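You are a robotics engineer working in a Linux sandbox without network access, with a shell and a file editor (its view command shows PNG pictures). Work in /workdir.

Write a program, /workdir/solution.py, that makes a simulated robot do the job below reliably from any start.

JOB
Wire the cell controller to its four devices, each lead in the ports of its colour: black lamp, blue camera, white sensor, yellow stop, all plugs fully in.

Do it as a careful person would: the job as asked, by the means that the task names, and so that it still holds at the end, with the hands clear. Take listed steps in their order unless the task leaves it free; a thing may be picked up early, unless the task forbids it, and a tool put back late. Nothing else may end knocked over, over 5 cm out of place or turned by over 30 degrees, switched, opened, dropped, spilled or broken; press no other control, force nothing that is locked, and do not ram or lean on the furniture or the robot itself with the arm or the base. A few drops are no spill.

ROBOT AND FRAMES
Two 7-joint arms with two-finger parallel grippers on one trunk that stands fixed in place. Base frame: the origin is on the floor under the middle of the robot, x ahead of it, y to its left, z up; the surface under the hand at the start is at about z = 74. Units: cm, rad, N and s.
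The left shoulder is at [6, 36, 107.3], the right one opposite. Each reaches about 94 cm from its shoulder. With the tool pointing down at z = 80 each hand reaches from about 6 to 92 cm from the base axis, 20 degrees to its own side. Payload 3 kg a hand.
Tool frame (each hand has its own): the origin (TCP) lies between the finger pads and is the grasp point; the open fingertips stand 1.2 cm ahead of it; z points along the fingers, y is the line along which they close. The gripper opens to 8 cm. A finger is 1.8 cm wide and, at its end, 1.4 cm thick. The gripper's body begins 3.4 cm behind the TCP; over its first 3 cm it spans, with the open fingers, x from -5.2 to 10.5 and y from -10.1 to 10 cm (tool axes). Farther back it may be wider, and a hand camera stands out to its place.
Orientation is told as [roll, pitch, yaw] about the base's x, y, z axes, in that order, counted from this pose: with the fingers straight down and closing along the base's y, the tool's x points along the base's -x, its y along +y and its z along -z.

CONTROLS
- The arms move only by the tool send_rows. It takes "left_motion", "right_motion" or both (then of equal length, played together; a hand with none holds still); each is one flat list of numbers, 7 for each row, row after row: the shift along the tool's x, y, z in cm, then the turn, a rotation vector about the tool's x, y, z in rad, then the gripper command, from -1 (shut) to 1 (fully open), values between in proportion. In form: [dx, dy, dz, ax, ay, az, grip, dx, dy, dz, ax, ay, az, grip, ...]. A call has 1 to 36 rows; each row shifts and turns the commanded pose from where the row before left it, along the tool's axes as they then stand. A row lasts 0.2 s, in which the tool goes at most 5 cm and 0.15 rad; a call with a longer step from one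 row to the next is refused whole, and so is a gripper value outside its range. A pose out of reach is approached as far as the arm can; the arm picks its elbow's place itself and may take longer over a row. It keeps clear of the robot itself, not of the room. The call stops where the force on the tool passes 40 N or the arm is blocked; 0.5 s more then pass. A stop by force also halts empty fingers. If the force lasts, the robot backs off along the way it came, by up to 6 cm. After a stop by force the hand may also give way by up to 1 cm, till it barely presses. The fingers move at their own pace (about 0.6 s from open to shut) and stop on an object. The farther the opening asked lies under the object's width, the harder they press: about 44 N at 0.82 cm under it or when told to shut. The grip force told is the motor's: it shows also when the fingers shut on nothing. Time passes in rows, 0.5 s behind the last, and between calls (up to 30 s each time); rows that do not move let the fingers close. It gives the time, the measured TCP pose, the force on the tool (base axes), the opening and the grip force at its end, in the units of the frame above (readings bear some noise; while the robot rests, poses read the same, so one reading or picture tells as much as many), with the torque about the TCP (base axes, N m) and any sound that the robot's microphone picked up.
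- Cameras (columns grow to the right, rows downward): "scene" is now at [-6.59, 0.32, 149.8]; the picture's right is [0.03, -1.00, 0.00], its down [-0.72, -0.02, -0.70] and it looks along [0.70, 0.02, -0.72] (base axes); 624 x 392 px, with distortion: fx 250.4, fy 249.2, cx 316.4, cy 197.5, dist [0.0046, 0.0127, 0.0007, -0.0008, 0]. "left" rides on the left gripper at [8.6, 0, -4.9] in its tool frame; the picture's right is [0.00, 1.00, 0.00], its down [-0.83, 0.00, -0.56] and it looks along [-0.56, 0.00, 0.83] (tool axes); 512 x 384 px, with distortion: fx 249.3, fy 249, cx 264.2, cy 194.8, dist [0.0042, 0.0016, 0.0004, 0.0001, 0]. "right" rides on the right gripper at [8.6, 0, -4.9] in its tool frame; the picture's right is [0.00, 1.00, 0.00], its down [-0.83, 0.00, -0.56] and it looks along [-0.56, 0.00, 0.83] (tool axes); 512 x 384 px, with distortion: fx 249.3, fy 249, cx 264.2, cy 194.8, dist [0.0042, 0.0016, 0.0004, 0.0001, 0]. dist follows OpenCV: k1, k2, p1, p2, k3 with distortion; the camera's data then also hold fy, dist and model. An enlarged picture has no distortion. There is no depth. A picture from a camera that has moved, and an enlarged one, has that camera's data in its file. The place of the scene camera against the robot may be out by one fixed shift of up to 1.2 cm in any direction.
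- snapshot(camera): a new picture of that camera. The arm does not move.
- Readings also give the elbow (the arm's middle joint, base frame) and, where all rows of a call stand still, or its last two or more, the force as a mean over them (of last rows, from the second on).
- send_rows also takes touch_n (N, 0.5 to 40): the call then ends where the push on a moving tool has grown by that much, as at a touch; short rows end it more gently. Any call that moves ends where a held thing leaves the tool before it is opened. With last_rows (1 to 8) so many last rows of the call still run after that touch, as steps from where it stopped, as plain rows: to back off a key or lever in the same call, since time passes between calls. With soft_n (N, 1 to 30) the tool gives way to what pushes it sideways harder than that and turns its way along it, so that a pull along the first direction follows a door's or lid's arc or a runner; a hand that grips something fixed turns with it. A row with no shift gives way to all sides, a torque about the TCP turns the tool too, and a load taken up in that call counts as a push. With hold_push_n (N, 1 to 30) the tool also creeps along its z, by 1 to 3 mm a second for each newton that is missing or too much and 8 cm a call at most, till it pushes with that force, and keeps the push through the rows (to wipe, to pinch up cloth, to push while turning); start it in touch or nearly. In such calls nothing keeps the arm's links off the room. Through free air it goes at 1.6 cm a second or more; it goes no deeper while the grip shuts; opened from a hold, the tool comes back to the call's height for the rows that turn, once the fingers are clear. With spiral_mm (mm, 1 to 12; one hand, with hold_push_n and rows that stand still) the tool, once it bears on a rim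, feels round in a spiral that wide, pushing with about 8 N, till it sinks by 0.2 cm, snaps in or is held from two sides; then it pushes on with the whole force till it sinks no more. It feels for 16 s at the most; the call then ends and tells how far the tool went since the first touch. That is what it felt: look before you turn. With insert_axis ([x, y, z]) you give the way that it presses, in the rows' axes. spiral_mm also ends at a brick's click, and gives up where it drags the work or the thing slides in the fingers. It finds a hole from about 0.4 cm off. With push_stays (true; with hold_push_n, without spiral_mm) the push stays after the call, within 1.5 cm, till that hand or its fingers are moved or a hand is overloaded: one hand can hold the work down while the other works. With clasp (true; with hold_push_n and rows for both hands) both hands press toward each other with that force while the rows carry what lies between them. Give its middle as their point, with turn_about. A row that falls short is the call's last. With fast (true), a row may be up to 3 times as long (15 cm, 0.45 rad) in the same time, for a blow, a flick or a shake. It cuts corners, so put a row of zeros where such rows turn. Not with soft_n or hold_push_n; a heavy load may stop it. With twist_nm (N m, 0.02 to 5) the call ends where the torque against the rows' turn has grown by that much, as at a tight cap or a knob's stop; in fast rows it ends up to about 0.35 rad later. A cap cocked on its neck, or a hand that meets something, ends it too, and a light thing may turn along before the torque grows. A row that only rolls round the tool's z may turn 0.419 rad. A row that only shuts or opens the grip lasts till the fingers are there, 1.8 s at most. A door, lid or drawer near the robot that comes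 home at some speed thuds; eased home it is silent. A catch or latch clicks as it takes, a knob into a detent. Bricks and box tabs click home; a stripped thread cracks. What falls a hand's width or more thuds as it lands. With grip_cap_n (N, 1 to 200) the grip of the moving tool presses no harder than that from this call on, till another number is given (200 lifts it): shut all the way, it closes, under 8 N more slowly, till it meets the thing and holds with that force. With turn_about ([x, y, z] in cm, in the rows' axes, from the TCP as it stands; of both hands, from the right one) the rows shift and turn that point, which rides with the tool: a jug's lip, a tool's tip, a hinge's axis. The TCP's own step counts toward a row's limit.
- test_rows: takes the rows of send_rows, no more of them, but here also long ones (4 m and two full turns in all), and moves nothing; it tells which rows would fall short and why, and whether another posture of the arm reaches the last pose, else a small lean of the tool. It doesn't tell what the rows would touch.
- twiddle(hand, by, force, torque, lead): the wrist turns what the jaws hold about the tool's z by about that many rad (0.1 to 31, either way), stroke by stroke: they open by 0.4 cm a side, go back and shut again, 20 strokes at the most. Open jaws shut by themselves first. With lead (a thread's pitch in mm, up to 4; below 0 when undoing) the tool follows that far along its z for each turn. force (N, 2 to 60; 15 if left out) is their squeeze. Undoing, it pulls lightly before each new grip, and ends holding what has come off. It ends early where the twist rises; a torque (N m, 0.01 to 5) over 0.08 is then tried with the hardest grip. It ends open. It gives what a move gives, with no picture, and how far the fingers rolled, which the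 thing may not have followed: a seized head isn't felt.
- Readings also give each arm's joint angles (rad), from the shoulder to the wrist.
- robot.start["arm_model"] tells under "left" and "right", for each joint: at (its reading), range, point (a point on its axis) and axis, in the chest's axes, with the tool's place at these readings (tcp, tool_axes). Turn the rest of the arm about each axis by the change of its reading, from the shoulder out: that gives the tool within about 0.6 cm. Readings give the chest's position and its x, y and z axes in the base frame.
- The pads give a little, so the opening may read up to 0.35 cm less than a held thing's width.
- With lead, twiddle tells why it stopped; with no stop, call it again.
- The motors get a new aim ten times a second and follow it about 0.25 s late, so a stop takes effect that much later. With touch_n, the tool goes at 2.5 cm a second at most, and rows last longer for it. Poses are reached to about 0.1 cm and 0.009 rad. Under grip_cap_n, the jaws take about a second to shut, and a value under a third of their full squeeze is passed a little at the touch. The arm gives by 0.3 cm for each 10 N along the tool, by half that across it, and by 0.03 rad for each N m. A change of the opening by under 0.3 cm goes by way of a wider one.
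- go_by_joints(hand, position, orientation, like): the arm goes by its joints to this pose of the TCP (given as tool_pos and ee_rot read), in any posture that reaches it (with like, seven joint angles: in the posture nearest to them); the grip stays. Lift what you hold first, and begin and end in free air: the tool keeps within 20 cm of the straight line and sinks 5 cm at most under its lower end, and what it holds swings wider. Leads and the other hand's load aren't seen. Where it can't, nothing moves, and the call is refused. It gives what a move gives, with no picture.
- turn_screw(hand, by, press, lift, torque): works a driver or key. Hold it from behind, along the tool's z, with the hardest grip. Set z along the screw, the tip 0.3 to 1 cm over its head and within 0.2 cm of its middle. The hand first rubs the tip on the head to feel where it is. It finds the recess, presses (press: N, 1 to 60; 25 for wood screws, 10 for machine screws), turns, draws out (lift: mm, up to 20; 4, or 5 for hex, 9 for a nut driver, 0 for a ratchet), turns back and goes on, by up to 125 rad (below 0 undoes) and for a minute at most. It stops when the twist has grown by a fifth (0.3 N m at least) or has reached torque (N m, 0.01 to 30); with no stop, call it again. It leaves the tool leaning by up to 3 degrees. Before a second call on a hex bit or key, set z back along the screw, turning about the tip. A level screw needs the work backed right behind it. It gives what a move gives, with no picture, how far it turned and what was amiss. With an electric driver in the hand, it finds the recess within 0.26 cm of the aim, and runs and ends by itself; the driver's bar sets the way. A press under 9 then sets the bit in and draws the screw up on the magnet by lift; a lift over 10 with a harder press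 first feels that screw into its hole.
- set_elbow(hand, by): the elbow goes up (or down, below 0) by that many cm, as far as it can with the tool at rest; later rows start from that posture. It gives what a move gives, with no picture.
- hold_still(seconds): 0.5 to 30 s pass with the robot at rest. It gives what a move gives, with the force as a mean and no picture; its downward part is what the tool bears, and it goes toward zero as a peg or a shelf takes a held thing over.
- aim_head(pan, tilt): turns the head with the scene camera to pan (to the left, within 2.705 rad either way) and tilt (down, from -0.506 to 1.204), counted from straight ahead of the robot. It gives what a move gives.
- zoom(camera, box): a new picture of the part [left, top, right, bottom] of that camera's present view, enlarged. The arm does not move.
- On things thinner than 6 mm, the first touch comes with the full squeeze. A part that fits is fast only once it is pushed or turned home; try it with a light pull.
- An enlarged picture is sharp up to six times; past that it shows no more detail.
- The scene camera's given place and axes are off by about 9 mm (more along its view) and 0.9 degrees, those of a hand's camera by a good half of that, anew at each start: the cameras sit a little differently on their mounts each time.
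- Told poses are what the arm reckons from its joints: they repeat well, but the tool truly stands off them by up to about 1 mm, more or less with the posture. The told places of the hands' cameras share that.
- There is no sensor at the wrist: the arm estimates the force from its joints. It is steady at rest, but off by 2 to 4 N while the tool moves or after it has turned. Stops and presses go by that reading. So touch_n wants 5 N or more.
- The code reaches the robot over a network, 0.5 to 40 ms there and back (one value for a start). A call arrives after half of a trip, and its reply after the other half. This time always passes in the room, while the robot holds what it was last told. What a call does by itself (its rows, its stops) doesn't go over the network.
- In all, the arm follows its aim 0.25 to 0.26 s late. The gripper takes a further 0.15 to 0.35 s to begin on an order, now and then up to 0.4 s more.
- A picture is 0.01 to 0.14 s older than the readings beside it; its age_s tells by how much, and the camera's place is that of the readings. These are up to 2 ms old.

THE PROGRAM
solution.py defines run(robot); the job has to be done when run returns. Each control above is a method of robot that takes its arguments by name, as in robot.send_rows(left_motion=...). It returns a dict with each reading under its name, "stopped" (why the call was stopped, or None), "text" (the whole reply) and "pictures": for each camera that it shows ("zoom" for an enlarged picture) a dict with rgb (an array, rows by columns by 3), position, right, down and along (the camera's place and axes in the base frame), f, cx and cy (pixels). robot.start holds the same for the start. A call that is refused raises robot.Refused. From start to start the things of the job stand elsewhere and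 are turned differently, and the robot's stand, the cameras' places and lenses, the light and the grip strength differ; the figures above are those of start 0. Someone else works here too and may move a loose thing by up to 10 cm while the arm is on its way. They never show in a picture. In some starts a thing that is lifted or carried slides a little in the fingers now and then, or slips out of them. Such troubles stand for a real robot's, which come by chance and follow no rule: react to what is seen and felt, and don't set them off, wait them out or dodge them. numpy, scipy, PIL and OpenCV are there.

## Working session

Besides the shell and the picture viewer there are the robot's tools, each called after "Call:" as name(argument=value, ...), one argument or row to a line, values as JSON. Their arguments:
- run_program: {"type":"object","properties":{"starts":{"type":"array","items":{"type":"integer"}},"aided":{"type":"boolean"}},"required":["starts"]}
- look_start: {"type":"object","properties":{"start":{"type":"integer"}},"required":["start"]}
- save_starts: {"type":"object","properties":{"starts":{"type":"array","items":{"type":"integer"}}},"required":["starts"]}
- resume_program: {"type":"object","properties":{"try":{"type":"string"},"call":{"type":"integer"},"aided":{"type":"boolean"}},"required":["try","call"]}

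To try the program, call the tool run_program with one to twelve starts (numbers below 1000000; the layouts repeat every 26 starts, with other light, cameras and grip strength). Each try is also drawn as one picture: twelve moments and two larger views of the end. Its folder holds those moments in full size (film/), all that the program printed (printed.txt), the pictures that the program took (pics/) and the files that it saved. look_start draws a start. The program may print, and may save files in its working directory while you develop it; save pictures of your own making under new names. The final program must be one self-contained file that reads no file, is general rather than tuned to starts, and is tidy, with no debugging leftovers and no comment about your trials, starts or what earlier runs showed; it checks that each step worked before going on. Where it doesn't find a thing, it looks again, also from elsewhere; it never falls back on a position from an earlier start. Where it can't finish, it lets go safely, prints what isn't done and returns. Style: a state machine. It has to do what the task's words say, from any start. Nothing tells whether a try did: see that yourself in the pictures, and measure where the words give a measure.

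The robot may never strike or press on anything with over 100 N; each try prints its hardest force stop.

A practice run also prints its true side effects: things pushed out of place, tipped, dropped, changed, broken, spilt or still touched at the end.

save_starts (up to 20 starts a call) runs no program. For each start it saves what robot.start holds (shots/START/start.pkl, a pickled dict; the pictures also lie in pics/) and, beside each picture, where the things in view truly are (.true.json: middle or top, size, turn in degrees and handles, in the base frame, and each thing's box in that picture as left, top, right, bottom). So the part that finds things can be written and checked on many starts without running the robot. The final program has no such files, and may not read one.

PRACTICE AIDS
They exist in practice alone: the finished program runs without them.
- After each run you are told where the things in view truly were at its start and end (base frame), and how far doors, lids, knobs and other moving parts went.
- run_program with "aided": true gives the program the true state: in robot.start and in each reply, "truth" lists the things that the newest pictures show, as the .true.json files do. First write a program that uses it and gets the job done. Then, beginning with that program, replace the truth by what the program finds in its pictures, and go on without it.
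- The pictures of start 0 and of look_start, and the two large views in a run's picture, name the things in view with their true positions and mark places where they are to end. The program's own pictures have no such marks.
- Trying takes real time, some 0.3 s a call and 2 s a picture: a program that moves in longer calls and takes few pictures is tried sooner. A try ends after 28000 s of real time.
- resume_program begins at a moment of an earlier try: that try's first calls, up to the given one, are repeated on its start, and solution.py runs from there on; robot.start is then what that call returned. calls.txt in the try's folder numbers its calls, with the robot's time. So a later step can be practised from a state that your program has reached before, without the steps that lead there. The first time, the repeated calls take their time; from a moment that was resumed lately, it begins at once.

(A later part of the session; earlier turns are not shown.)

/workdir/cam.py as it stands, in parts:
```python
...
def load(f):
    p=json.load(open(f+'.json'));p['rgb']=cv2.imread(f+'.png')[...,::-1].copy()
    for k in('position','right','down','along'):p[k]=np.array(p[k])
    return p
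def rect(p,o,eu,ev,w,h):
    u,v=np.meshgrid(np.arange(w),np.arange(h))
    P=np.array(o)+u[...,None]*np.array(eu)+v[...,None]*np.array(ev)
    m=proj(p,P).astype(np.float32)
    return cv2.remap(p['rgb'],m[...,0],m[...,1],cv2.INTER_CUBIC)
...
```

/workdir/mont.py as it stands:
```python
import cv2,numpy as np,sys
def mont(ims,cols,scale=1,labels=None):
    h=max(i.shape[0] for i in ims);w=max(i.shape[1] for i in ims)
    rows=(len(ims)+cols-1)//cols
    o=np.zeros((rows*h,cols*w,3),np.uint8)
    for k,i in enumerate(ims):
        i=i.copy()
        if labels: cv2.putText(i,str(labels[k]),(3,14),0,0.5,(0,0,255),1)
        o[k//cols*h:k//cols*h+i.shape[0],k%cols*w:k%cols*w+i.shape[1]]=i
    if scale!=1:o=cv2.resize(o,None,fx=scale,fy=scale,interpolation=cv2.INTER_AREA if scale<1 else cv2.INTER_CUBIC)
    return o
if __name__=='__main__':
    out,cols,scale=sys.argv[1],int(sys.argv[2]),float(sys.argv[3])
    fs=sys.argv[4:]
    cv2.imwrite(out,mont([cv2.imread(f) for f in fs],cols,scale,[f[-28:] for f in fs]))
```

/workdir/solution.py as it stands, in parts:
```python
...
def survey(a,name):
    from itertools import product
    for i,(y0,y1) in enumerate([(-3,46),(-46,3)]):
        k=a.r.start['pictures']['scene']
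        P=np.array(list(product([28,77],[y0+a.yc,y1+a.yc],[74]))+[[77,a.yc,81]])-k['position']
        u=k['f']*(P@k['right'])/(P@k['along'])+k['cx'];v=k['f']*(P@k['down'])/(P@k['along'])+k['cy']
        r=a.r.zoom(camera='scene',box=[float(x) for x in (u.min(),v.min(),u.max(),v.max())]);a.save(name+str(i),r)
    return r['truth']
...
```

Call:
run_program(
  starts=[1,2,3,13],
  aided=true,
)

```text
start 1: the program ran to its end; ended at 28 s after 31 calls; force stops 0; side effects: none; picture: runs/007_start1/film.png
truly, at the start (base frame, cm): yellow lead middle [66.4, -13.1, 74.3]; yellow plug middle [71.2, 11.4, 74.7], turned -10.0 degrees; yellow plug middle [60.4, -37.4, 74.7], turned 167.0 degrees; blue lead middle [53.9, -1.5, 74.3]; blue plug middle [57.5, 22.3, 74.7], turned -8.0 degrees; blue plug middle [50.6, -25.5, 74.7], turned 172.0 degrees; black lead middle [63.6, 2.0, 74.3]; black plug middle [61.5, 25.9, 74.7], turned 5.0 degrees; black plug middle [65.7, -21.8, 74.9], turned -175.0 degrees; white lead middle [73.0, -0.3, 74.3]; white plug middle [76.0, 23.5, 74.7], turned -7.0 degrees; white plug middle [70.3, -24.1, 74.7], turned 173.0 degrees
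truly, at the end (base frame, cm): yellow lead middle [62.5, -13.1, 74.3]; yellow plug middle [62.6, 11.9, 74.7], turned -1.0 degrees; yellow plug middle [60.3, -37.9, 74.7], turned 167.0 degrees; blue lead middle [53.9, -1.5, 74.3]; blue plug middle [57.5, 22.3, 74.7], turned -8.0 degrees; blue plug middle [50.6, -25.5, 74.7], turned 172.0 degrees; black lead middle [61.3, 1.9, 74.3]; black plug middle [61.5, 25.9, 74.7], turned 0.0 degrees; black plug middle [63.9, -21.8, 74.9], turned -160.0 degrees; white lead middle [73.0, -0.3, 74.3]; white plug middle [76.0, 23.5, 74.7], turned -7.0 degrees; white plug middle [70.3, -24.1, 74.7], turned 173.0 degrees; palm cover middle [57.0, -52.9, 74.4], turned -2.0 degrees; thumb nut middle [67.5, -51.5, 74.7], turned 90.0 degrees; gripper palm middle [55.7, -65.0, 76.0], turned -87.0 degrees; thumb nut middle [73.7, -51.5, 74.7], turned 90.0 degrees
ERR 0.706045324324157 stopped in row 5 (right hand): the force on the tool changed by as much as was asked; the commanded pose now lies on the row's line, as far along as the tool got {'left': (array([75.3, 12.2, 75.6]), array([[-0.86280707,  0.        ,  0.50553334],
       [ 0.        ,  1.        ,  0.        ],
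       [-0.50553334,  0.        , -0.86280707]])), 'right': (array([ 75.3, -12.8,  75.6]), array([[-0.86280707,  0.        ,  0.50553334],
       [ 0.        ,  1.        ,  0.        ],
       [-0.50553334,  0.        , -0.86280707]]))}
ERR 0.4358898943540638 None {'left': (array([ 50.,  44., 104.]), array([[-0.98006658,  0.        ,  0.19866933],
       [ 0.        ,  1.        ,  0.        ],
       [-0.19866933,  0.        , -0.98006658]])), 'right': (array([ 50., -44., 104.]), array([[-0.98006658,  0.        ,  0.19866933],
       [ 0.        ,  1.        ,  0.        ],
       [-0.19866933,  0.        , -0.98006658]]))}

start 2: the program ran to its end; ended at 35 s after 31 calls; force stops 0; side effects: none; picture: runs/007_start2/film.png
truly, at the start (base frame, cm): yellow lead middle [51.6, 2.5, 74.3]; yellow plug middle [52.6, 27.5, 74.7], turned -3.0 degrees; yellow plug middle [50.2, -22.5, 74.7], turned 177.0 degrees; blue lead middle [67.5, 9.1, 74.4]; blue plug middle [73.6, 32.4, 74.7], turned -6.0 degrees; blue plug middle [60.9, -14.1, 74.7], turned 166.0 degrees; black lead middle [68.0, -12.5, 74.4]; black plug middle [72.4, 10.8, 74.7], turned -3.0 degrees; black plug middle [62.3, -35.8, 74.7], turned 168.0 degrees; white lead middle [69.6, 3.4, 74.3]; white plug middle [66.9, 26.9, 74.7], turned 0.0 degrees; white plug middle [72.3, -20.3, 74.7], turned -174.0 degrees
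truly, at the end (base frame, cm): yellow lead middle [51.6, 2.5, 74.3]; yellow plug middle [52.6, 27.5, 74.7], turned -3.0 degrees; yellow plug middle [50.2, -22.5, 74.7], turned 177.0 degrees; blue lead middle [61.4, 8.7, 74.4]; blue plug middle [70.6, 29.9, 74.7], turned -43.0 degrees; blue plug middle [60.9, -15.0, 74.7], turned -177.0 degrees; black lead middle [63.0, -12.6, 74.3]; black plug middle [61.5, 11.2, 74.7], turned 0.0 degrees; black plug middle [62.2, -36.2, 74.7], turned 166.0 degrees; white lead middle [64.0, 3.5, 74.3]; white plug middle [64.3, 26.1, 74.7], turned -25.0 degrees; white plug middle [71.9, -18.8, 74.7], turned -158.0 degrees; palm cover middle [57.0, -52.9, 74.4], turned -2.0 degrees; thumb nut middle [67.5, -51.5, 74.7], turned 90.0 degrees; gripper palm middle [55.7, -65.0, 76.0], turned -87.0 degrees; thumb nut middle [73.7, -51.5, 74.7], turned 90.0 degrees
ERR 0.6719374970932951 stopped in row 5 (right hand): the force on the tool changed by as much as was asked; the commanded pose now lies on the row's line, as far along as the tool got {'left': (array([75.3, 15.8, 75.6]), array([[-0.86280707,  0.        ,  0.50553334],
       [ 0.        ,  1.        ,  0.        ],
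       [-0.50553334,  0.        , -0.86280707]])), 'right': (array([75.3, -9.2, 75.6]), array([[-0.86280707,  0.        ,  0.50553334],
       [ 0.        ,  1.        ,  0.        ],
       [-0.50553334,  0.        , -0.86280707]]))}
ERR 0.3127299154222426 None {'left': (array([ 50.,  44., 104.]), array([[-0.98006658,  0.        ,  0.19866933],
       [ 0.        ,  1.        ,  0.        ],
       [-0.19866933,  0.        , -0.98006658]])), 'right': (array([ 50., -44., 104.]), array([[-0.98006658,  0.        ,  0.19866933],
       [ 0.        ,  1.        ,  0.        ],
       [-0.19866933,  0.        , -0.98006658]]))}

start 3: the program ran to its end; ended at 34 s after 31 calls; force stops 0; side effects: none; picture: runs/007_start3/film.png
truly, at the start (base frame, cm): yellow lead middle [50.0, 2.5, 74.3]; yellow plug middle [50.7, 27.5, 74.7], turned -2.0 degrees; yellow plug middle [48.9, -22.4, 74.7], turned 178.0 degrees; blue lead middle [70.1, 13.4, 74.3]; blue plug middle [66.4, 37.1, 74.7], turned 5.0 degrees; blue plug middle [75.3, -10.2, 74.7], turned -169.0 degrees; black lead middle [60.5, 1.9, 74.3]; black plug middle [60.6, 25.9, 74.7], turned -1.0 degrees; black plug middle [60.1, -22.1, 74.7], turned 179.0 degrees; white lead middle [69.0, 1.8, 74.4]; white plug middle [72.8, 25.4, 74.7], turned -11.0 degrees; white plug middle [66.7, -22.0, 74.7], turned 175.0 degrees; palm cover middle [57.0, -47.9, 74.4], turned -2.0 degrees; thumb nut middle [67.5, -46.5, 74.7], turned 90.0 degrees; thumb nut middle [73.7, -46.5, 74.7], turned 90.0 degrees
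truly, at the end (base frame, cm): yellow lead middle [50.0, 2.5, 74.3]; yellow plug middle [50.7, 27.5, 74.7], turned -2.0 degrees; yellow plug middle [48.9, -22.4, 74.7], turned 178.0 degrees; blue lead middle [62.7, 13.8, 74.3]; blue plug middle [66.2, 37.3, 74.7], turned -17.0 degrees; blue plug middle [62.5, -10.3, 74.7], turned 178.0 degrees; black lead middle [60.5, 1.9, 74.3]; black plug middle [60.6, 25.9, 74.7], turned -1.0 degrees; black plug middle [60.1, -22.1, 74.7], turned 179.0 degrees; white lead middle [61.9, 1.7, 74.4]; white plug middle [64.3, 25.3, 74.7], turned -15.0 degrees; white plug middle [64.0, -22.0, 74.7], turned -165.0 degrees; palm cover middle [57.0, -47.9, 74.4], turned -2.0 degrees; gripper palm middle [55.7, -60.0, 76.0], turned -87.0 degrees; thumb nut middle [67.5, -46.5, 74.7], turned 90.0 degrees; left gripper finger middle [69.8, -54.9, 75.6], turned -90.0 degrees
ERR 0.7647221717722116 stopped in row 5 (left hand): the force on the tool changed by as much as was asked; the commanded pose now lies on the row's line, as far along as the tool got {'left': (array([75.3, 14.2, 75.6]), array([[-0.86280707,  0.        ,  0.50553334],
       [ 0.        ,  1.        ,  0.        ],
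       [-0.50553334,  0.        , -0.86280707]])), 'right': (array([ 75.3, -10.8,  75.6]), array([[-0.86280707,  0.        ,  0.50553334],
       [ 0.        ,  1.        ,  0.        ],
       [-0.50553334,  0.        , -0.86280707]]))}

start 13: the program ran to its end; ended at 32 s after 31 calls; force stops 0; side effects: none; picture: runs/007_start13/film.png
truly, at the start (base frame, cm): yellow lead middle [67.4, -12.9, 74.3]; yellow plug middle [73.3, 11.4, 74.7], turned -16.0 degrees; yellow plug middle [61.2, -37.2, 74.7], turned 169.0 degrees; blue lead middle [64.0, -6.7, 74.4]; blue plug middle [60.3, 17.1, 74.7], turned 9.0 degrees; blue plug middle [69.1, -30.3, 74.7], turned -168.0 degrees; black lead middle [69.3, 7.6, 74.4]; black plug middle [74.6, 30.8, 74.7], turned -9.0 degrees; black plug middle [59.3, -13.8, 74.7], turned 141.0 degrees; white lead middle [72.4, -1.4, 74.3]; white plug middle [71.9, 22.5, 74.8], turned 7.0 degrees; white plug middle [72.5, -25.3, 74.7], turned -180.0 degrees; palm cover middle [57.0, -52.9, 74.4], turned -2.0 degrees; thumb nut middle [67.5, -51.5, 74.7], turned 90.0 degrees
truly, at the end (base frame, cm): yellow lead middle [62.5, -13.0, 74.3]; yellow plug middle [64.0, 11.8, 74.7], turned -13.0 degrees; yellow plug middle [61.1, -38.0, 74.7], turned 174.0 degrees; blue lead middle [61.7, -6.6, 74.4]; blue plug middle [60.2, 17.3, 74.7], turned 3.0 degrees; blue plug middle [67.8, -29.3, 74.7], turned -149.0 degrees; black lead middle [62.6, 7.1, 74.4]; black plug middle [71.0, 28.2, 74.7], turned -48.0 degrees; black plug middle [59.3, -16.3, 74.7], turned 166.0 degrees; white lead middle [66.8, -0.5, 74.3]; white plug middle [63.5, 22.6, 74.8], turned -9.0 degrees; white plug middle [72.6, -23.7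, 74.7], turned -172.0 degrees; palm cover middle [57.0, -52.9, 74.4], turned -2.0 degrees; thumb nut middle [67.5, -51.5, 74.7], turned 90.0 degrees; gripper palm middle [55.7, -65.0, 76.0], turned -87.0 degrees; thumb nut middle [73.7, -51.5, 74.7], turned 90.0 degrees
ERR 0.6936137253544061 stopped in row 5 (left hand): the force on the tool changed by as much as was asked; the commanded pose now lies on the row's line, as far along as the tool got {'left': (array([75.3, 11.1, 75.6]), array([[-0.86280707,  0.        ,  0.50553334],
       [ 0.        ,  1.        ,  0.        ],
       [-0.50553334,  0.        , -0.86280707]])), 'right': (array([ 75.3, -13.9,  75.6]), array([[-0.86280707,  0.        ,  0.50553334],
       [ 0.        ,  1.        ,  0.        ],
       [-0.50553334,  0.        , -0.86280707]]))}
ERR 0.3397057550292727 None {'left': (array([63. , 11.1, 75.6]), array([[-0.9004471 ,  0.        ,  0.43496553],
       [ 0.        ,  1.        ,  0.        ],
       [-0.43496553,  0.        , -0.9004471 ]])), 'right': (array([ 63. , -13.9,  75.6]), array([[-0.9004471 ,  0.        ,  0.43496553],
       [ 0.        ,  1.        ,  0.        ],
       [-0.43496553,  0.        , -0.9004471 ]]))}
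ERR 0.37175260590882364 None {'left': (array([ 50.,  44., 104.]), array([[-0.98006658,  0.        ,  0.19866933],
       [ 0.        ,  1.        ,  0.        ],
       [-0.19866933,  0.        , -0.98006658]])), 'right': (array([ 50., -44., 104.]), array([[-0.98006658,  0.        ,  0.19866933],
       [ 0.        ,  1.        ,  0.        ],
       [-0.19866933,  0.        , -0.98006658]]))}
```

```bash
cd /workdir; python3 mont.py v/a.png 4 0.8 $(for d in $(ls -d runs/* | tail -4); do ls $d/pics/*zoom.png; done)
```

```text
(no output)
```

View /workdir/v/a.png

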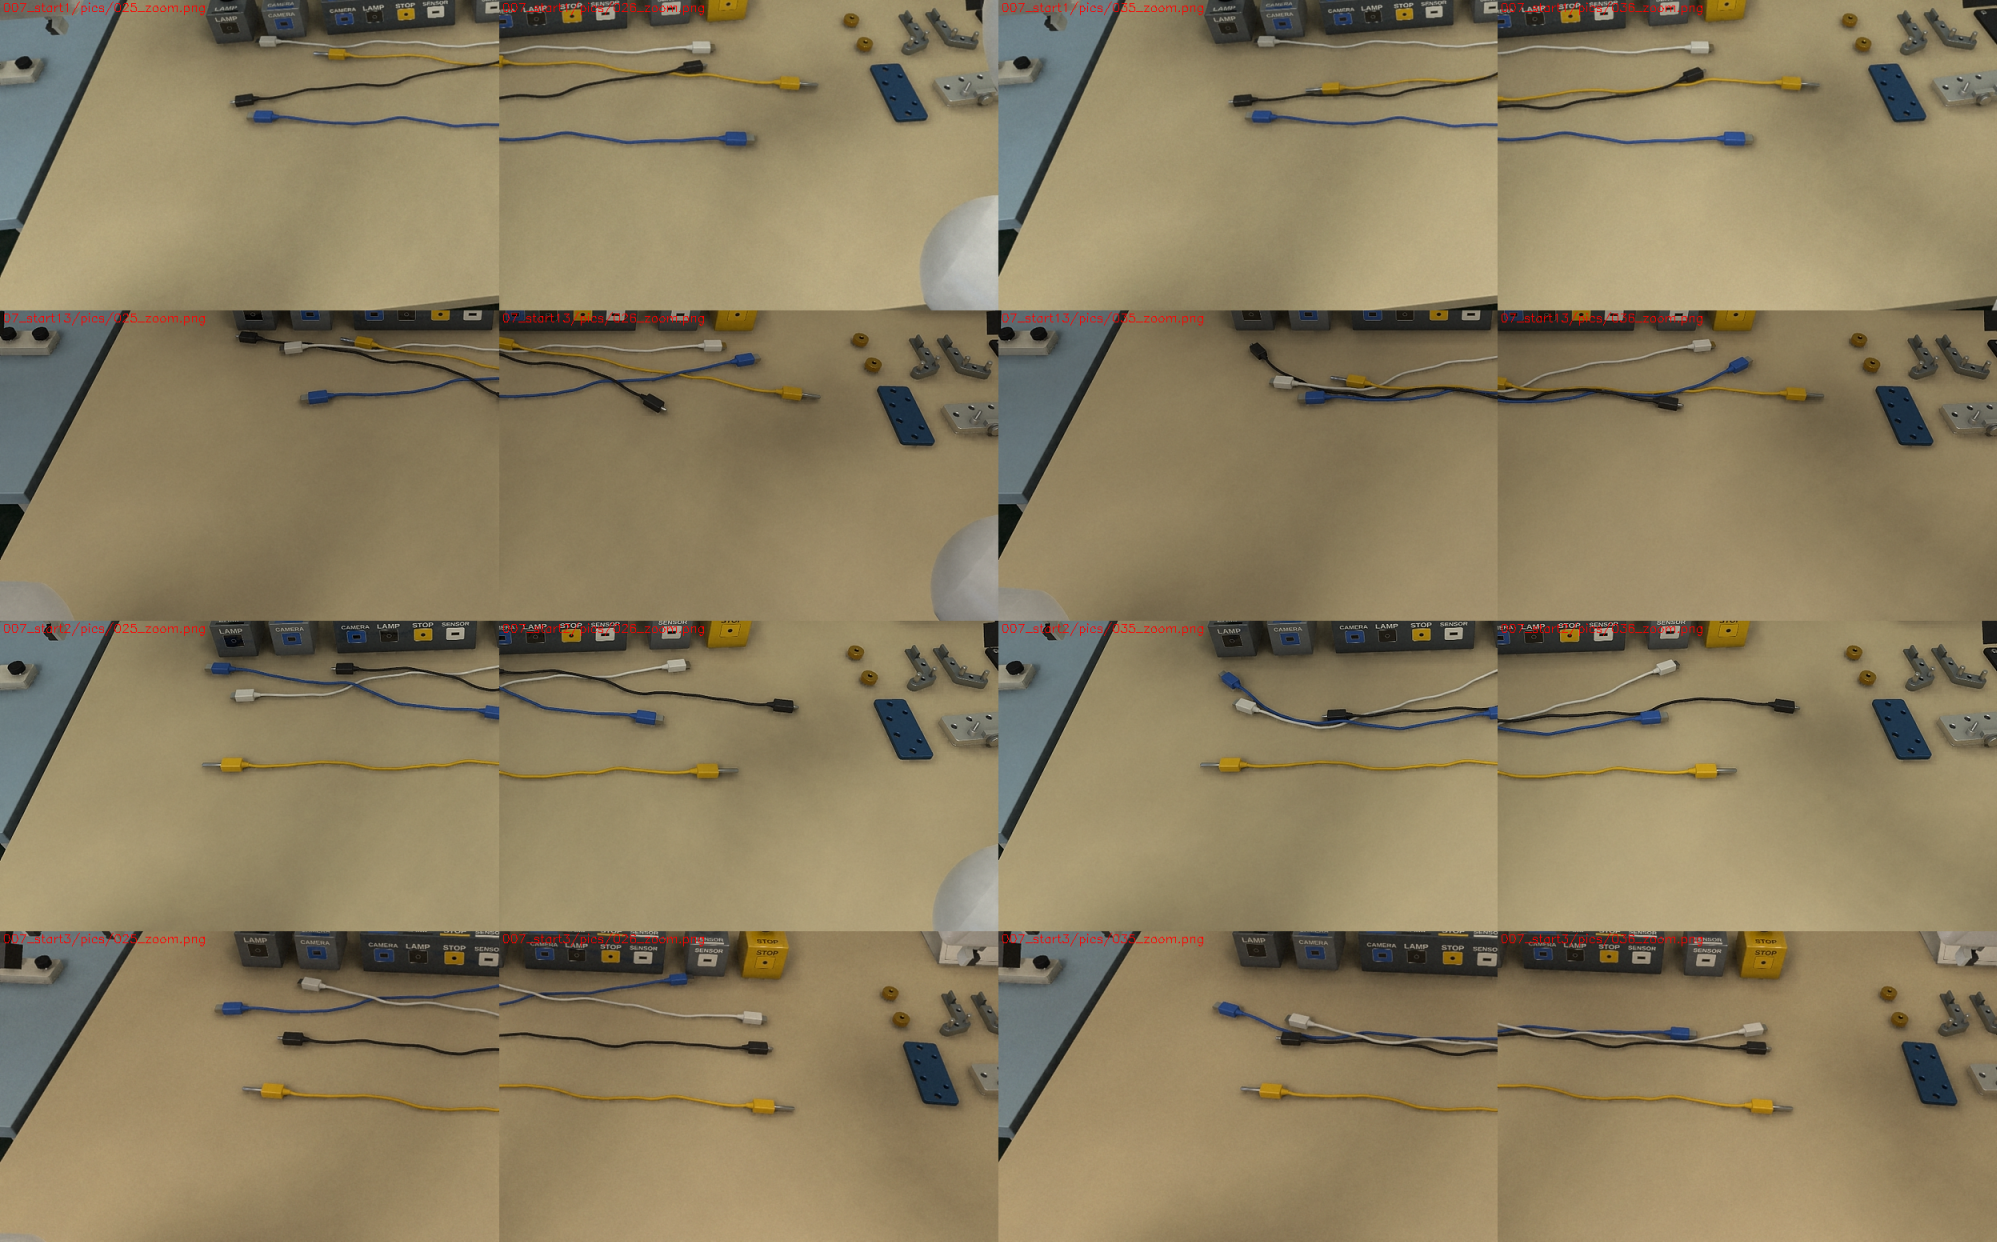

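```bash
cd /workdir; python3 - <<'E'
from cam import *
from mont import mont
ims=[];rs=[]
for s,h in((1,'right'),(13,'left')):
    for k in range(5):
        p=pickle.load(open(f'runs/007_start{s}/cal{k}{h}.pkl','rb'))[0]['pictures'][h]
        ims.append(cv2.resize(p['rgb'][...,::-1],None,fx=.75,fy=.75))
        rs.append(rect(p,[77,36,83],[0,-.075,0],[0,0,-.075],960,120)[...,::-1])
a=mont(ims,5);b=mont(rs,2)
cv2.imwrite('v/a.png',np.vstack([a,b]))
E
```

```text
(no output)
```

View /workdir/v/a.png

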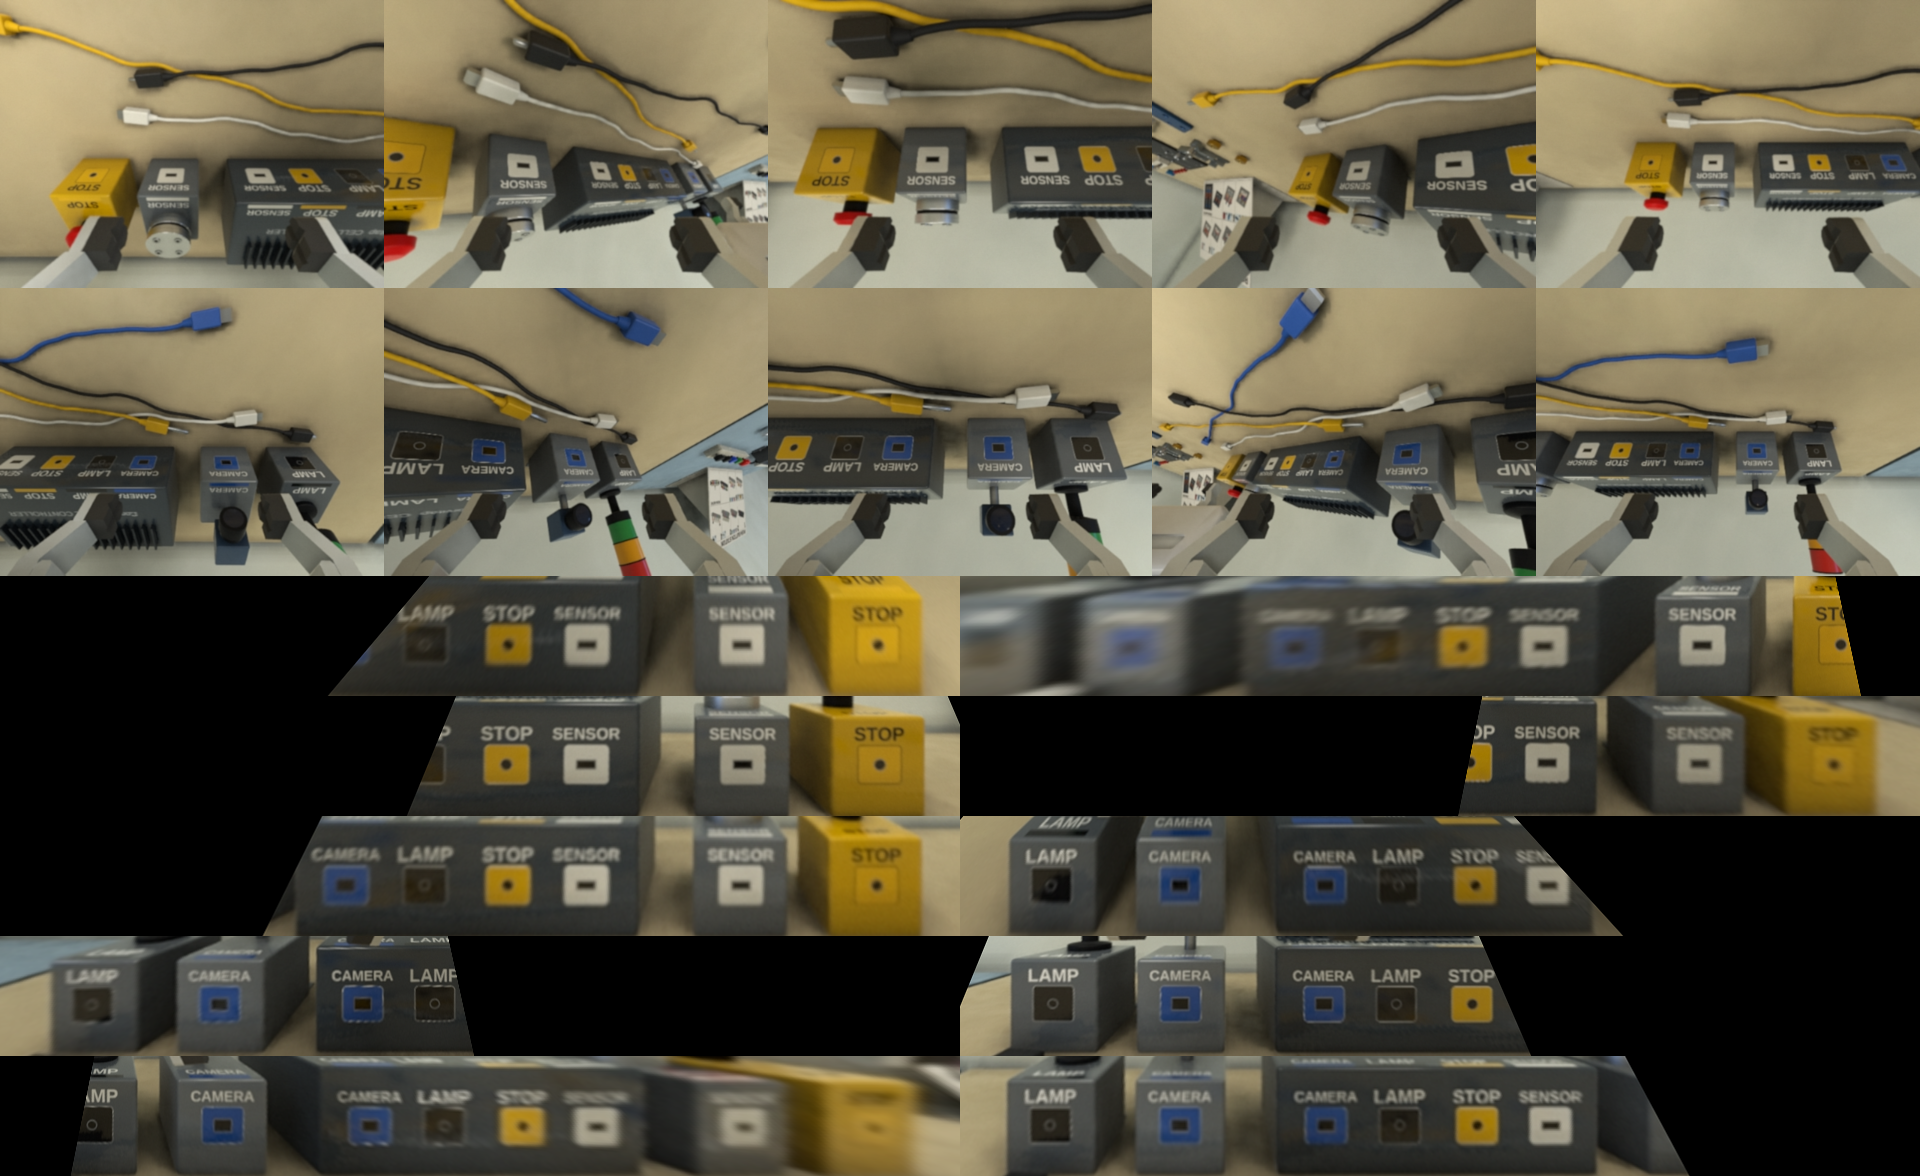

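```bash
cd /workdir; mkdir -p src; cat > src/00_head.py <<'E'
"""Wires the cell controller to its lamp, camera, sensor and stop button.

The job runs as a state machine (class Job). It finds the eight ports and
calibrates the cameras on them, lays the leads out clear of the place where
their loops will hang, and then plugs them in, one plug at a time. The table is
surveyed anew after every step, so a lead that has slipped or was moved is
simply taken up again where it lies. Units: cm, rad, N.
"""
from dataclasses import dataclass, replace
from itertools import product

import cv2
import numpy as np
from scipy import ndimage
from scipy.optimize import least_squares, minimize
from scipy.sparse import coo_matrix
from scipy.sparse.csgraph import dijkstra
from scipy.spatial import cKDTree
from scipy.spatial.transform import Rotation

HANDS = {"left": 1, "right": -1}
COLOURS = ("black", "blue", "white", "yellow")
UP = np.array([0.0, 0.0, 1.0])
TABLE_Z = 74.0

# Sizes of the parts.
PLUG_HALF = np.array([1.5, 0.85, 0.7])
BOOT_LENGTH = 1.0
TIP_LENGTH = {"black": 1.0, "blue": 1.3, "white": 0.9, "yellow": 3.0}
ROUND_TIPS = ("black", "yellow")
CABLE_RADIUS = 0.28
LEAD_LENGTH = 48.0          # between the middles of the two plug bodies
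PORT_HEIGHT = 4.0
LABEL_HALF = (1.7, 1.5)
DEVICE_HEIGHT = 8.0

E
cat > src/10_geometry.py <<'E'

# ---------------------------------------------------------------- geometry

def turn(axis, angle):
    return Rotation.from_euler(axis, angle).as_matrix()


def heading(yaw):
    return np.array([np.cos(yaw), np.sin(yaw), 0.0])


def wrap(angle):
    return (angle + np.pi) % (2 * np.pi) - np.pi


def at_height(point, z):
    return np.array([point[0], point[1], z])


FINGERS_DOWN = np.diag([-1.0, 1.0, -1.0])


@dataclass
class View:
    """A picture with the camera that took it; axes holds right, down, along as rows."""
    rgb: np.ndarray
    position: np.ndarray
    axes: np.ndarray
    focal: np.ndarray
    centre: np.ndarray
    dist: np.ndarray

    @classmethod
    def of(cls, picture):
        axes = np.array([picture[k] for k in ("right", "down", "along")], float)
        dist = picture.get("dist")
        return cls(np.asarray(picture["rgb"], np.float32), np.array(picture["position"], float),
                   Rotation.from_matrix(axes).as_matrix(),
                   np.array([picture["f"], picture.get("fy", picture["f"])], float),
                   np.array([picture["cx"], picture["cy"]], float),
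                   np.zeros(5) if dist is None else np.array(dist, float))

    def corrected(self, error):
        """The view with its mounting error (a shift and a turn, in camera axes) taken out."""
        return replace(self, position=self.position + error[:3] @ self.axes,
                       axes=Rotation.from_rotvec(error[3:]).as_matrix().T @ self.axes)

    def project(self, points):
        local = (np.asarray(points) - self.position) @ self.axes.T
        depth = np.maximum(local[..., 2], 0.5)
        x, y = np.clip(local[..., 0] / depth, -3, 3), np.clip(local[..., 1] / depth, -3, 3)
        if self.dist.any():
            k1, k2, p1, p2, k3 = self.dist
            r = x * x + y * y
            k = 1 + r * (k1 + r * (k2 + r * k3))
            x, y = (x * k + 2 * p1 * x * y + p2 * (r + 2 * x * x),
                    y * k + 2 * p2 * x * y + p1 * (r + 2 * y * y))
        return np.stack([x, y], -1) * self.focal + self.centre

    def shows(self, points):
        pixels = self.project(points)
        return ((pixels >= 1) & (pixels <= np.array(self.rgb.shape[1::-1]) - 2)).all(-1)

    def sample(self, points, image=None):
        """The values of the picture, or of an image made from it, at a 2-D grid of points."""
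        return cv2.remap(self.rgb if image is None else image, self.project(points).astype(np.float32),
                         None, cv2.INTER_LINEAR, borderMode=cv2.BORDER_REPLICATE)

    def slide_to(self, point, z):
        """The place at height z that looks the same as the point."""
        way = point - self.position
        return self.position + way * (z - self.position[2]) / way[2]


@dataclass
class Row:
    """The front plane of the devices. Its axes: into the devices, to the left, up from the table."""
    origin: np.ndarray
    yaw: float

    def point(self, depth, side, height):
        return self.origin + np.stack(np.broadcast_arrays(depth, side, height), -1) @ turn("z", self.yaw).T

    def local(self, points):
        return (np.asarray(points) - self.origin) @ turn("z", self.yaw)

E
cat > src/20_ports.py <<'E'

# ---------------------------------------------------------------- ports

@dataclass
class Port:
    colour: str
    style: str
    position: np.ndarray
    filled: bool = False


# style: colours of the housing, the label's outline, the label and the hole; half size of the hole.
LABEL_STYLES = {
    "black": ((68, 72, 74), (165, 165, 160), (45, 42, 34), (35, 32, 26), (0.3, 0.3)),
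    "blue": ((68, 72, 74), (165, 165, 160), (38, 72, 150), (35, 32, 26), (0.65, 0.45)),
    "white": ((68, 72, 74), (175, 175, 170), (180, 178, 168), (35, 32, 26), (0.68, 0.3)),
    "yellow": ((68, 72, 74), (165, 165, 160), (190, 145, 25), (35, 32, 26), (0.35, 0.35)),
    "yellow on yellow": ((175, 130, 20), (70, 55, 20), (185, 140, 25), (35, 32, 26), (0.35, 0.35)),
}


def label_template(style, pixel):
    """A drawing of a port's label as seen squarely, with pixels of the given size."""
    housing, outline, label, hole, hole_half = LABEL_STYLES[style]
    fine = 5
    reach = [int(round((half + 0.25) / pixel)) for half in LABEL_HALF]
    u, v = np.meshgrid(*[(np.arange((2 * n + 1) * fine) - (n * fine + fine // 2)) * pixel / fine for n in reach])

    def outside(half, radius):
        du, dv = np.abs(u) - half[0] + radius, np.abs(v) - half[1] + radius
        return np.hypot(np.maximum(du, 0), np.maximum(dv, 0)) + np.minimum(np.maximum(du, dv), 0) - radius

    from_label = outside(LABEL_HALF, 0.3)
    from_hole = outside(hole_half, hole_half[0] if style.split()[0] in ROUND_TIPS else 0.0)
    image = np.empty(u.shape + (3,), np.float32)
    image[:] = housing
    image[from_label < 0] = outline
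    image[from_label < -0.06] = label
    image[from_hole < 0.08] = (120, 118, 110)
    image[from_hole < 0] = hole
    image = cv2.GaussianBlur(image, (0, 0), 0.06 * fine / pixel)
    return cv2.resize(image, None, fx=1 / fine, fy=1 / fine, interpolation=cv2.INTER_AREA)


class LabelSearch:
    """Compares a strip of the devices' front plane in one view with the label drawings."""

    def __init__(self, view, row, sides, heights, pixel):
        self.row, self.pixel = row, pixel
        self.pad = pad = [int(round((half + 0.25) / pixel)) for half in LABEL_HALF]
        count = [int(round((high - low) / pixel)) + 1 for low, high in (sides, heights)]
        self.corner = np.array([sides[0], heights[0]])
        side, height = np.meshgrid(*[low + np.arange(-p, n + p) * pixel for low, p, n in zip(self.corner, pad, count)])
        grid = row.point(0.0, side, height)
        self.strip = view.sample(grid)
        whole = cv2.erode(view.shows(grid).astype(np.uint8), np.ones((2 * pad[1] + 1, 2 * pad[0] + 1), np.uint8))
        self.whole = whole[pad[1]:-pad[1], pad[0]:-pad[0]]

    def scores(self, template):
        return cv2.matchTemplate(self.strip, template, cv2.TM_CCOEFF_NORMED) * self.whole

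    def has_colour(self, colour, i, j):
        ring = self.strip[i + self.pad[1], j + self.pad[0] + np.round(np.array([-1.2, -1.1, 1.1, 1.2]) / self.pixel).astype(int)]
        red, _, blue = ring.mean(0) + 5
        kind = "blue" if blue > 1.5 * red else "yellow" if red > 2.2 * blue else "plain"
        return kind == (colour if colour in ("blue", "yellow") else "plain")

    def place(self, scores, i, j):
        """The point of a peak of the scores, refined between the pixels."""
        def offset(line, k):
            if not 0 < k < len(line) - 1:
                return 0.0
            return float(np.clip((line[k + 1] - line[k - 1]) / (4 * line[k] - 2 * line[k - 1] - 2 * line[k + 1] + 1e-9), -1, 1))
        side, height = self.corner + self.pixel * np.array([j + offset(scores[i], j), i + offset(scores[:, j], i)])
        return self.row.point(0.0, side, height)


def row_through(points):
    points = np.asarray(points)
    slope, _ = np.polyfit(points[:, 1], points[:, 0], 1)
    return Row(points.mean(0) - PORT_HEIGHT * UP, -np.arctan(slope))


def spot_ports(views):
    """The blue, white and yellow ports, roughly, anywhere within the arms' reach."""
    pixel, hits = 0.125, []
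    templates = {style: label_template(style, pixel) for style in LABEL_STYLES if style != "black"}
    for view, ahead in product(views, np.arange(55.0, 96.0, 2.0)):
        search = LabelSearch(view, Row(np.array([ahead, 0.0, TABLE_Z]), 0.0), (-60, 60),
                             (PORT_HEIGHT - 1.5, PORT_HEIGHT + 1.5), pixel)
        for style, template in templates.items():
            scores, colour = search.scores(template), style.split()[0]
            for i, j in np.argwhere((scores > 0.55) & (scores == ndimage.maximum_filter(scores, 15))):
                if search.has_colour(colour, i, j):
                    position = view.slide_to(search.place(scores, i, j), TABLE_Z + PORT_HEIGHT)
                    hits.append((scores[i, j], Port(colour, style, position)))
    hits.sort(key=lambda hit: -hit[0])

    def along(row):
        chosen = []
        for score, port in hits:
            if (abs(row.local(port.position)[0]) < 0.8 and sum(p.colour == port.colour for _, p in chosen) < 2
                    and all(np.linalg.norm(p.position - port.position) > 3.5 for _, p in chosen)):
                chosen.append((score, port))
        return chosen

    best = [port.position for _, port in hits[:14]]
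    rows = [along(row_through([a, b])) for a, b in product(best, best) if a[1] - b[1] > 15]
    return [port for _, port in max(rows, key=lambda chosen: sum(s - 0.5 for s, _ in chosen), default=[])]


def sight_ports(view, row, ports, leeway):
    """For each port that the view shows well: its index, its pixel and the error to expect there."""
    pixel, sightings = 0.05, []
    for index, port in enumerate(ports):
        way = port.position - view.position
        if np.linalg.norm(way) > 40 or way @ heading(row.yaw) < 0.5 * np.linalg.norm(way):
            continue
        _, side, height = row.local(port.position)
        search = LabelSearch(view, row, (side - leeway, side + leeway), (height - leeway, height + leeway), pixel)
        scores = search.scores(label_template(port.style, pixel))
        i, j = np.unravel_index(scores.argmax(), scores.shape)
        inner = min(i, j) > 0 and search.whole[i - 1:i + 2, j - 1:j + 2].sum() == 9
        if inner and scores[i, j] > (0.4 if leeway < 1 else 0.65) and search.has_colour(port.colour, i, j):
            sightings.append((index, view.project(search.place(scores, i, j)), 0.25 if scores[i, j] > 0.75 else 0.5))
    return sightings


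def adjust(shots, sightings, ports):
    """Solves for the hand cameras' mounting errors and the ports' places on one level line."""
    start = row_through([port.position for port in ports])
    sides = [start.local(port.position)[1] for port in ports]

    def unpack(x):
        row = Row(start.point(x[12], 0.0, x[13]), start.yaw + x[14])
        return (dict(zip(HANDS, (x[:6], x[6:12]))), row.point(0.0, x[15:15 + len(ports)], PORT_HEIGHT),
                x[15 + len(ports):].reshape(-1, 3))

    def misfit(x):
        errors, places, arm_errors = unpack(x)
        parts = []
        for (hand, view), seen, arm_error in zip(shots, sightings, arm_errors):
            pixels = view.corrected(errors[hand]).project(places + arm_error)
            parts += [(pixels[index] - pixel) / sigma for index, pixel, sigma in seen]
        return np.concatenate(parts)

    def cost(x):
        return np.concatenate([misfit(x), x[:12] / np.tile([0.5] * 3 + [0.01] * 3, 2), x[15 + len(ports):] / 0.04])

    x = np.concatenate([np.zeros(15), sides, np.zeros(3 * len(shots))])
    x = least_squares(cost, x, x_scale="jac", max_nfev=5).x
    x = least_squares(cost, x, x_scale="jac", max_nfev=12, loss="soft_l1", f_scale=2.0, ftol=1e-4).x
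    errors, places, _ = unpack(x)
    return errors, [replace(port, position=place) for port, place in zip(ports, places)], np.median(np.abs(misfit(x)))


def find_black_ports(views, row, ports):
    """The black labels are faint: their evidence is added up over all the calibrated views."""
    pixel, total, count = 0.05, 0.0, 0.0
    template = label_template("black", pixel)
    for view in views:
        search = LabelSearch(view, row, (-55, 55), (PORT_HEIGHT - 0.1, PORT_HEIGHT + 0.1), pixel)
        sides = -55 + pixel * np.arange(search.whole.shape[1])
        near = np.linalg.norm(row.point(0.0, sides, PORT_HEIGHT) - view.position, axis=1) < 36
        total = total + near * ndimage.maximum_filter1d(search.scores(template).max(0), 5)
        count = count + near * search.whole.max(0)
    scores, found = total / (count + 0.5), []
    for _ in range(2):
        for port in ports + found:
            scores[np.abs(sides - row.local(port.position)[1]) < 4] = 0
        if scores.max() > 0.2:
            found.append(Port("black", "black", row.point(0.0, sides[scores.argmax()], PORT_HEIGHT)))
    return found


def calibrate(shots, ports):
    """From (hand, view) pairs and rough ports: the cameras' errors and all ports, or None."""
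    errors = {hand: np.zeros(6) for hand in HANDS}
    for leeway in (3.0, 0.4):
        row = row_through([port.position for port in ports])
        views = [view.corrected(errors[hand]) for hand, view in shots]
        if leeway < 1:
            ports = ports + find_black_ports(views, row, ports)
        sightings = [sight_ports(view, row, ports, leeway) for view in views]
        if sum(map(len, sightings)) < 2 * len(shots):
            return None
        errors, ports, misfit = adjust(shots, sightings, ports)
    seen = {index for found in sightings for index, _, _ in found}
    return (errors, ports) if len(seen) == 2 * len(COLOURS) and misfit < 2 else None

E
cat > build.sh <<'E'
#!/bin/bash
cd /workdir; cat src/[0-8]*.py > sol.py
if [ "$1" = final ]; then cp sol.py solution.py; elif [ "$1" = dev ]; then cat sol.py src/9*.py > solution.py; fi
E
chmod +x build.sh; ./build.sh; cat > t_cal.py <<'E'
from sol import *
import sol,pickle,time
np.set_printoptions(precision=3,suppress=True,linewidth=200)
oa=sol.adjust
def adj(*a):
    r=oa(*a);print('  misfit',round(r[2],2),[len(s) for s in a[1]]);return r
sol.adjust=adj
for s in (1,2,3,13):
    d=f'runs/007_start{s}/'
    L=lambda n:pickle.load(open(d+n+'.pkl','rb'))
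    st=pickle.load(open(f'shots/{s}/start.pkl','rb'))
    t=time.time()
    ports=spot_ports([View.of(st['pictures'][h]) for h in HANDS])
    print(s,[(p.style[:3],p.position[:2].round(1).tolist()) for p in ports],time.time()-t)
    shots=[(h,View.of(L(f'cal{k}{h}')[0]['pictures'][h])) for h in HANDS for k in range(5)]
    t=time.time();r=calibrate(shots,ports)
    if r is None:print('FAIL');continue
    print(r[0],time.time()-t);print(np.array(sorted([p.position for p in r[1]],key=lambda p:p[1])).T)
    pickle.dump(r[0],open(d+'err.pkl','wb'))
    for h in HANDS:
        M=[]
        for k in range(5):
            p,rd=L(f'cal{k}{h}');v=View.of(p['pictures'][h]);R=Rotation.from_euler('xyz',rd[h+'_ee_rot']).as_matrix()@FINGERS_DOWN
            M.append(np.r_[(v.position-rd[h+'_tool_pos'])@R,(v.axes@R)[2],(v.axes@R)[0]])
        print('  mount',np.mean(M,0),np.std(M,0))
E
python3 t_cal.py
```

```text
1 [('yel', [77.3, -3.5]), ('whi', [76.6, -19.3]), ('whi', [76.6, -7.9]), ('blu', [77.3, 8.6]), ('blu', [77.2, 20.2]), ('yel', [76.6, -29.4])] 2.520322799682617
  misfit 0.16 [3, 2, 2, 3, 4, 4, 3, 4, 3, 5]
  misfit 0.25 [5, 3, 4, 3, 6, 5, 3, 4, 3, 6]
{'left': array([-0.217, -0.586,  0.85 , -0.009,  0.001,  0.003]), 'right': array([-0.211, -0.226,  0.514, -0.007, -0.01 , -0.   ])} 4.563905477523804
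[[ 76.907  76.896  76.884  76.878  76.872  76.866  76.854  76.843]
 [-30.046 -19.984  -8.613  -2.884   3.146   8.867  20.225  30.275]
 [ 77.82   77.82   77.82   77.82   77.82   77.82   77.82   77.82 ]]
  mount [ 8.681  0.036 -4.85  -0.563  0.001  0.826  0.     1.    -0.002] [0.015 0.022 0.032 0.001 0.001 0.    0.001 0.    0.   ]
  mount [ 8.684 -0.043 -4.792 -0.563  0.002  0.826  0.     1.    -0.002] [0.025 0.016 0.028 0.001 0.001 0.    0.001 0.    0.001]
2 [('whi', [77.8, -19.3]), ('whi', [77.9, -7.7]), ('yel', [77.9, -1.8]), ('yel', [77.6, -29.6]), ('blu', [78.1, 10.3]), ('blu', [78.1, 22.0])] 2.384573459625244
  misfit 0.11 [3, 2, 2, 0, 4, 4, 3, 4, 3, 4]
  misfit 0.21 [4, 3, 4, 3, 6, 5, 3, 4, 3, 6]
{'left': array([ 0.187,  0.449, -0.453,  0.003,  0.007,  0.   ]), 'right': array([-0.625, -0.353,  0.959, -0.002, -0.002, -0.006])} 3.8693692684173584
[[ 76.954  76.959  76.965  76.968  76.971  76.974  76.98   76.986]
 [-29.916 -19.918  -8.632  -2.945   3.082   8.702  19.963  29.927]
 [ 77.918  77.918  77.918  77.918  77.918  77.918  77.918  77.918]]
  mount [ 8.614  0.074 -4.842 -0.563  0.     0.827 -0.     1.    -0.   ] [0.021 0.025 0.014 0.    0.001 0.    0.001 0.    0.001]
  mount [ 8.697  0.03  -4.824 -0.563 -0.     0.827 -0.001  1.    -0.   ] [0.013 0.018 0.017 0.    0.001 0.    0.    0.    0.001]
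3 [('whi', [76.4, -4.6]), ('whi', [76.4, -15.7]), ('yel', [76.4, 1.0]), ('yel', [76.4, -25.5]), ('blu', [76.4, 12.6]), ('blu', [76.4, 25.1])] 2.126553773880005
  misfit 0.21 [2, 1, 1, 1, 3, 4, 3, 4, 3, 5]
  misfit 0.28 [5, 4, 5, 3, 5, 5, 4, 4, 3, 6]
{'left': array([-0.135,  0.23 , -1.337, -0.004,  0.001, -0.009]), 'right': array([ 0.408, -0.063, -0.069, -0.012,  0.005, -0.003])} 4.031808137893677
[[ 77.011  77.003  76.994  76.989  76.984  76.98   76.97   76.962]
 [-24.868 -14.98   -3.753   1.922   7.987  13.638  24.979  35.026]
 [ 77.927  77.927  77.927  77.927  77.927  77.927  77.927  77.927]]
  mount [ 8.651 -0.002 -4.799 -0.563 -0.     0.826 -0.     1.    -0.   ] [0.006 0.029 0.029 0.    0.001 0.    0.001 0.    0.   ]
  mount [ 8.638 -0.063 -4.783 -0.563 -0.     0.827  0.     1.     0.001] [0.03  0.017 0.024 0.    0.001 0.    0.001 0.    0.001]
13 [('whi', [76.4, -19.9]), ('whi', [76.4, -8.6]), ('yel', [76.5, -2.9]), ('yel', [76.4, -29.8]), ('blu', [76.4, 8.7]), ('blu', [76.5, 19.7])] 2.2518136501312256
  misfit 0.17 [1, 1, 1, 1, 4, 4, 3, 4, 3, 5]
  misfit 0.23 [5, 3, 4, 3, 5, 5, 3, 4, 3, 6]
{'left': array([ 0.51 , -0.267, -1.007, -0.006,  0.001,  0.   ]), 'right': array([ 0.12 ,  0.416,  0.067,  0.001, -0.004, -0.001])} 3.4607062339782715
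[[ 77.055  77.039  77.02   77.01   77.     76.991  76.972  76.955]
 [-29.911 -19.875  -8.548  -2.839   3.208   8.863  20.189  30.206]
 [ 77.844  77.844  77.844  77.844  77.844  77.844  77.844  77.844]]
  mount [ 8.547 -0.001 -4.817 -0.562  0.001  0.827  0.001  1.     0.   ] [0.027 0.023 0.005 0.001 0.001 0.    0.001 0.    0.001]
  mount [ 8.63   0.066 -4.782 -0.562  0.     0.827  0.001  1.     0.   ] [0.025 0.034 0.028 0.001 0.    0.    0.    0.    0.   ]
```

```bash
cd /workdir; python3 - <<'E'
from sol import *
import pickle
from cam import grid
from mont import mont
d='runs/007_start13/';err=pickle.load(open(d+'err.pkl','rb'))
V=lambda k,h:View.of(pickle.load(open(d+f'cal{k}{h}.pkl','rb'))[0]['pictures'][h]).corrected(err[h])
def R(v,o,eu,ev,w,h):
    u,w_=np.meshgrid(np.arange(w),np.arange(h));return v.sample(np.array(o)+u[...,None]*np.array(eu)+w_[...,None]*np.array(ev)).astype(np.uint8)
s=.03
ims=[grid(R(V(2,'left'),[77,25,85],[0,-s,0],[0,0,-s],600,400),25,-s,85,-s),
grid(R(V(1,'left'),[74,20.19,91],[s,0,0],[0,0,-s],600,400),74,s,91,-s),
grid(R(V(1,'left'),[74,30.2,91],[s,0,0],[0,0,-s],600,400),74,s,91,-s),
grid(R(V(3,'right'),[74,-29.9,91],[s,0,0],[0,0,-s],600,400),74,s,91,-s),
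grid(R(V(2,'left'),[79,28,91],[0,-s,0],[0,0,-s],600,400),28,-s,91,-s),
grid(R(V(0,'left'),[79,28,91],[0,-s,0],[0,0,-s],600,400),28,-s,91,-s)]
cv2.imwrite('v/a.png',mont(ims,3))
E
```

```text
(no output)
```

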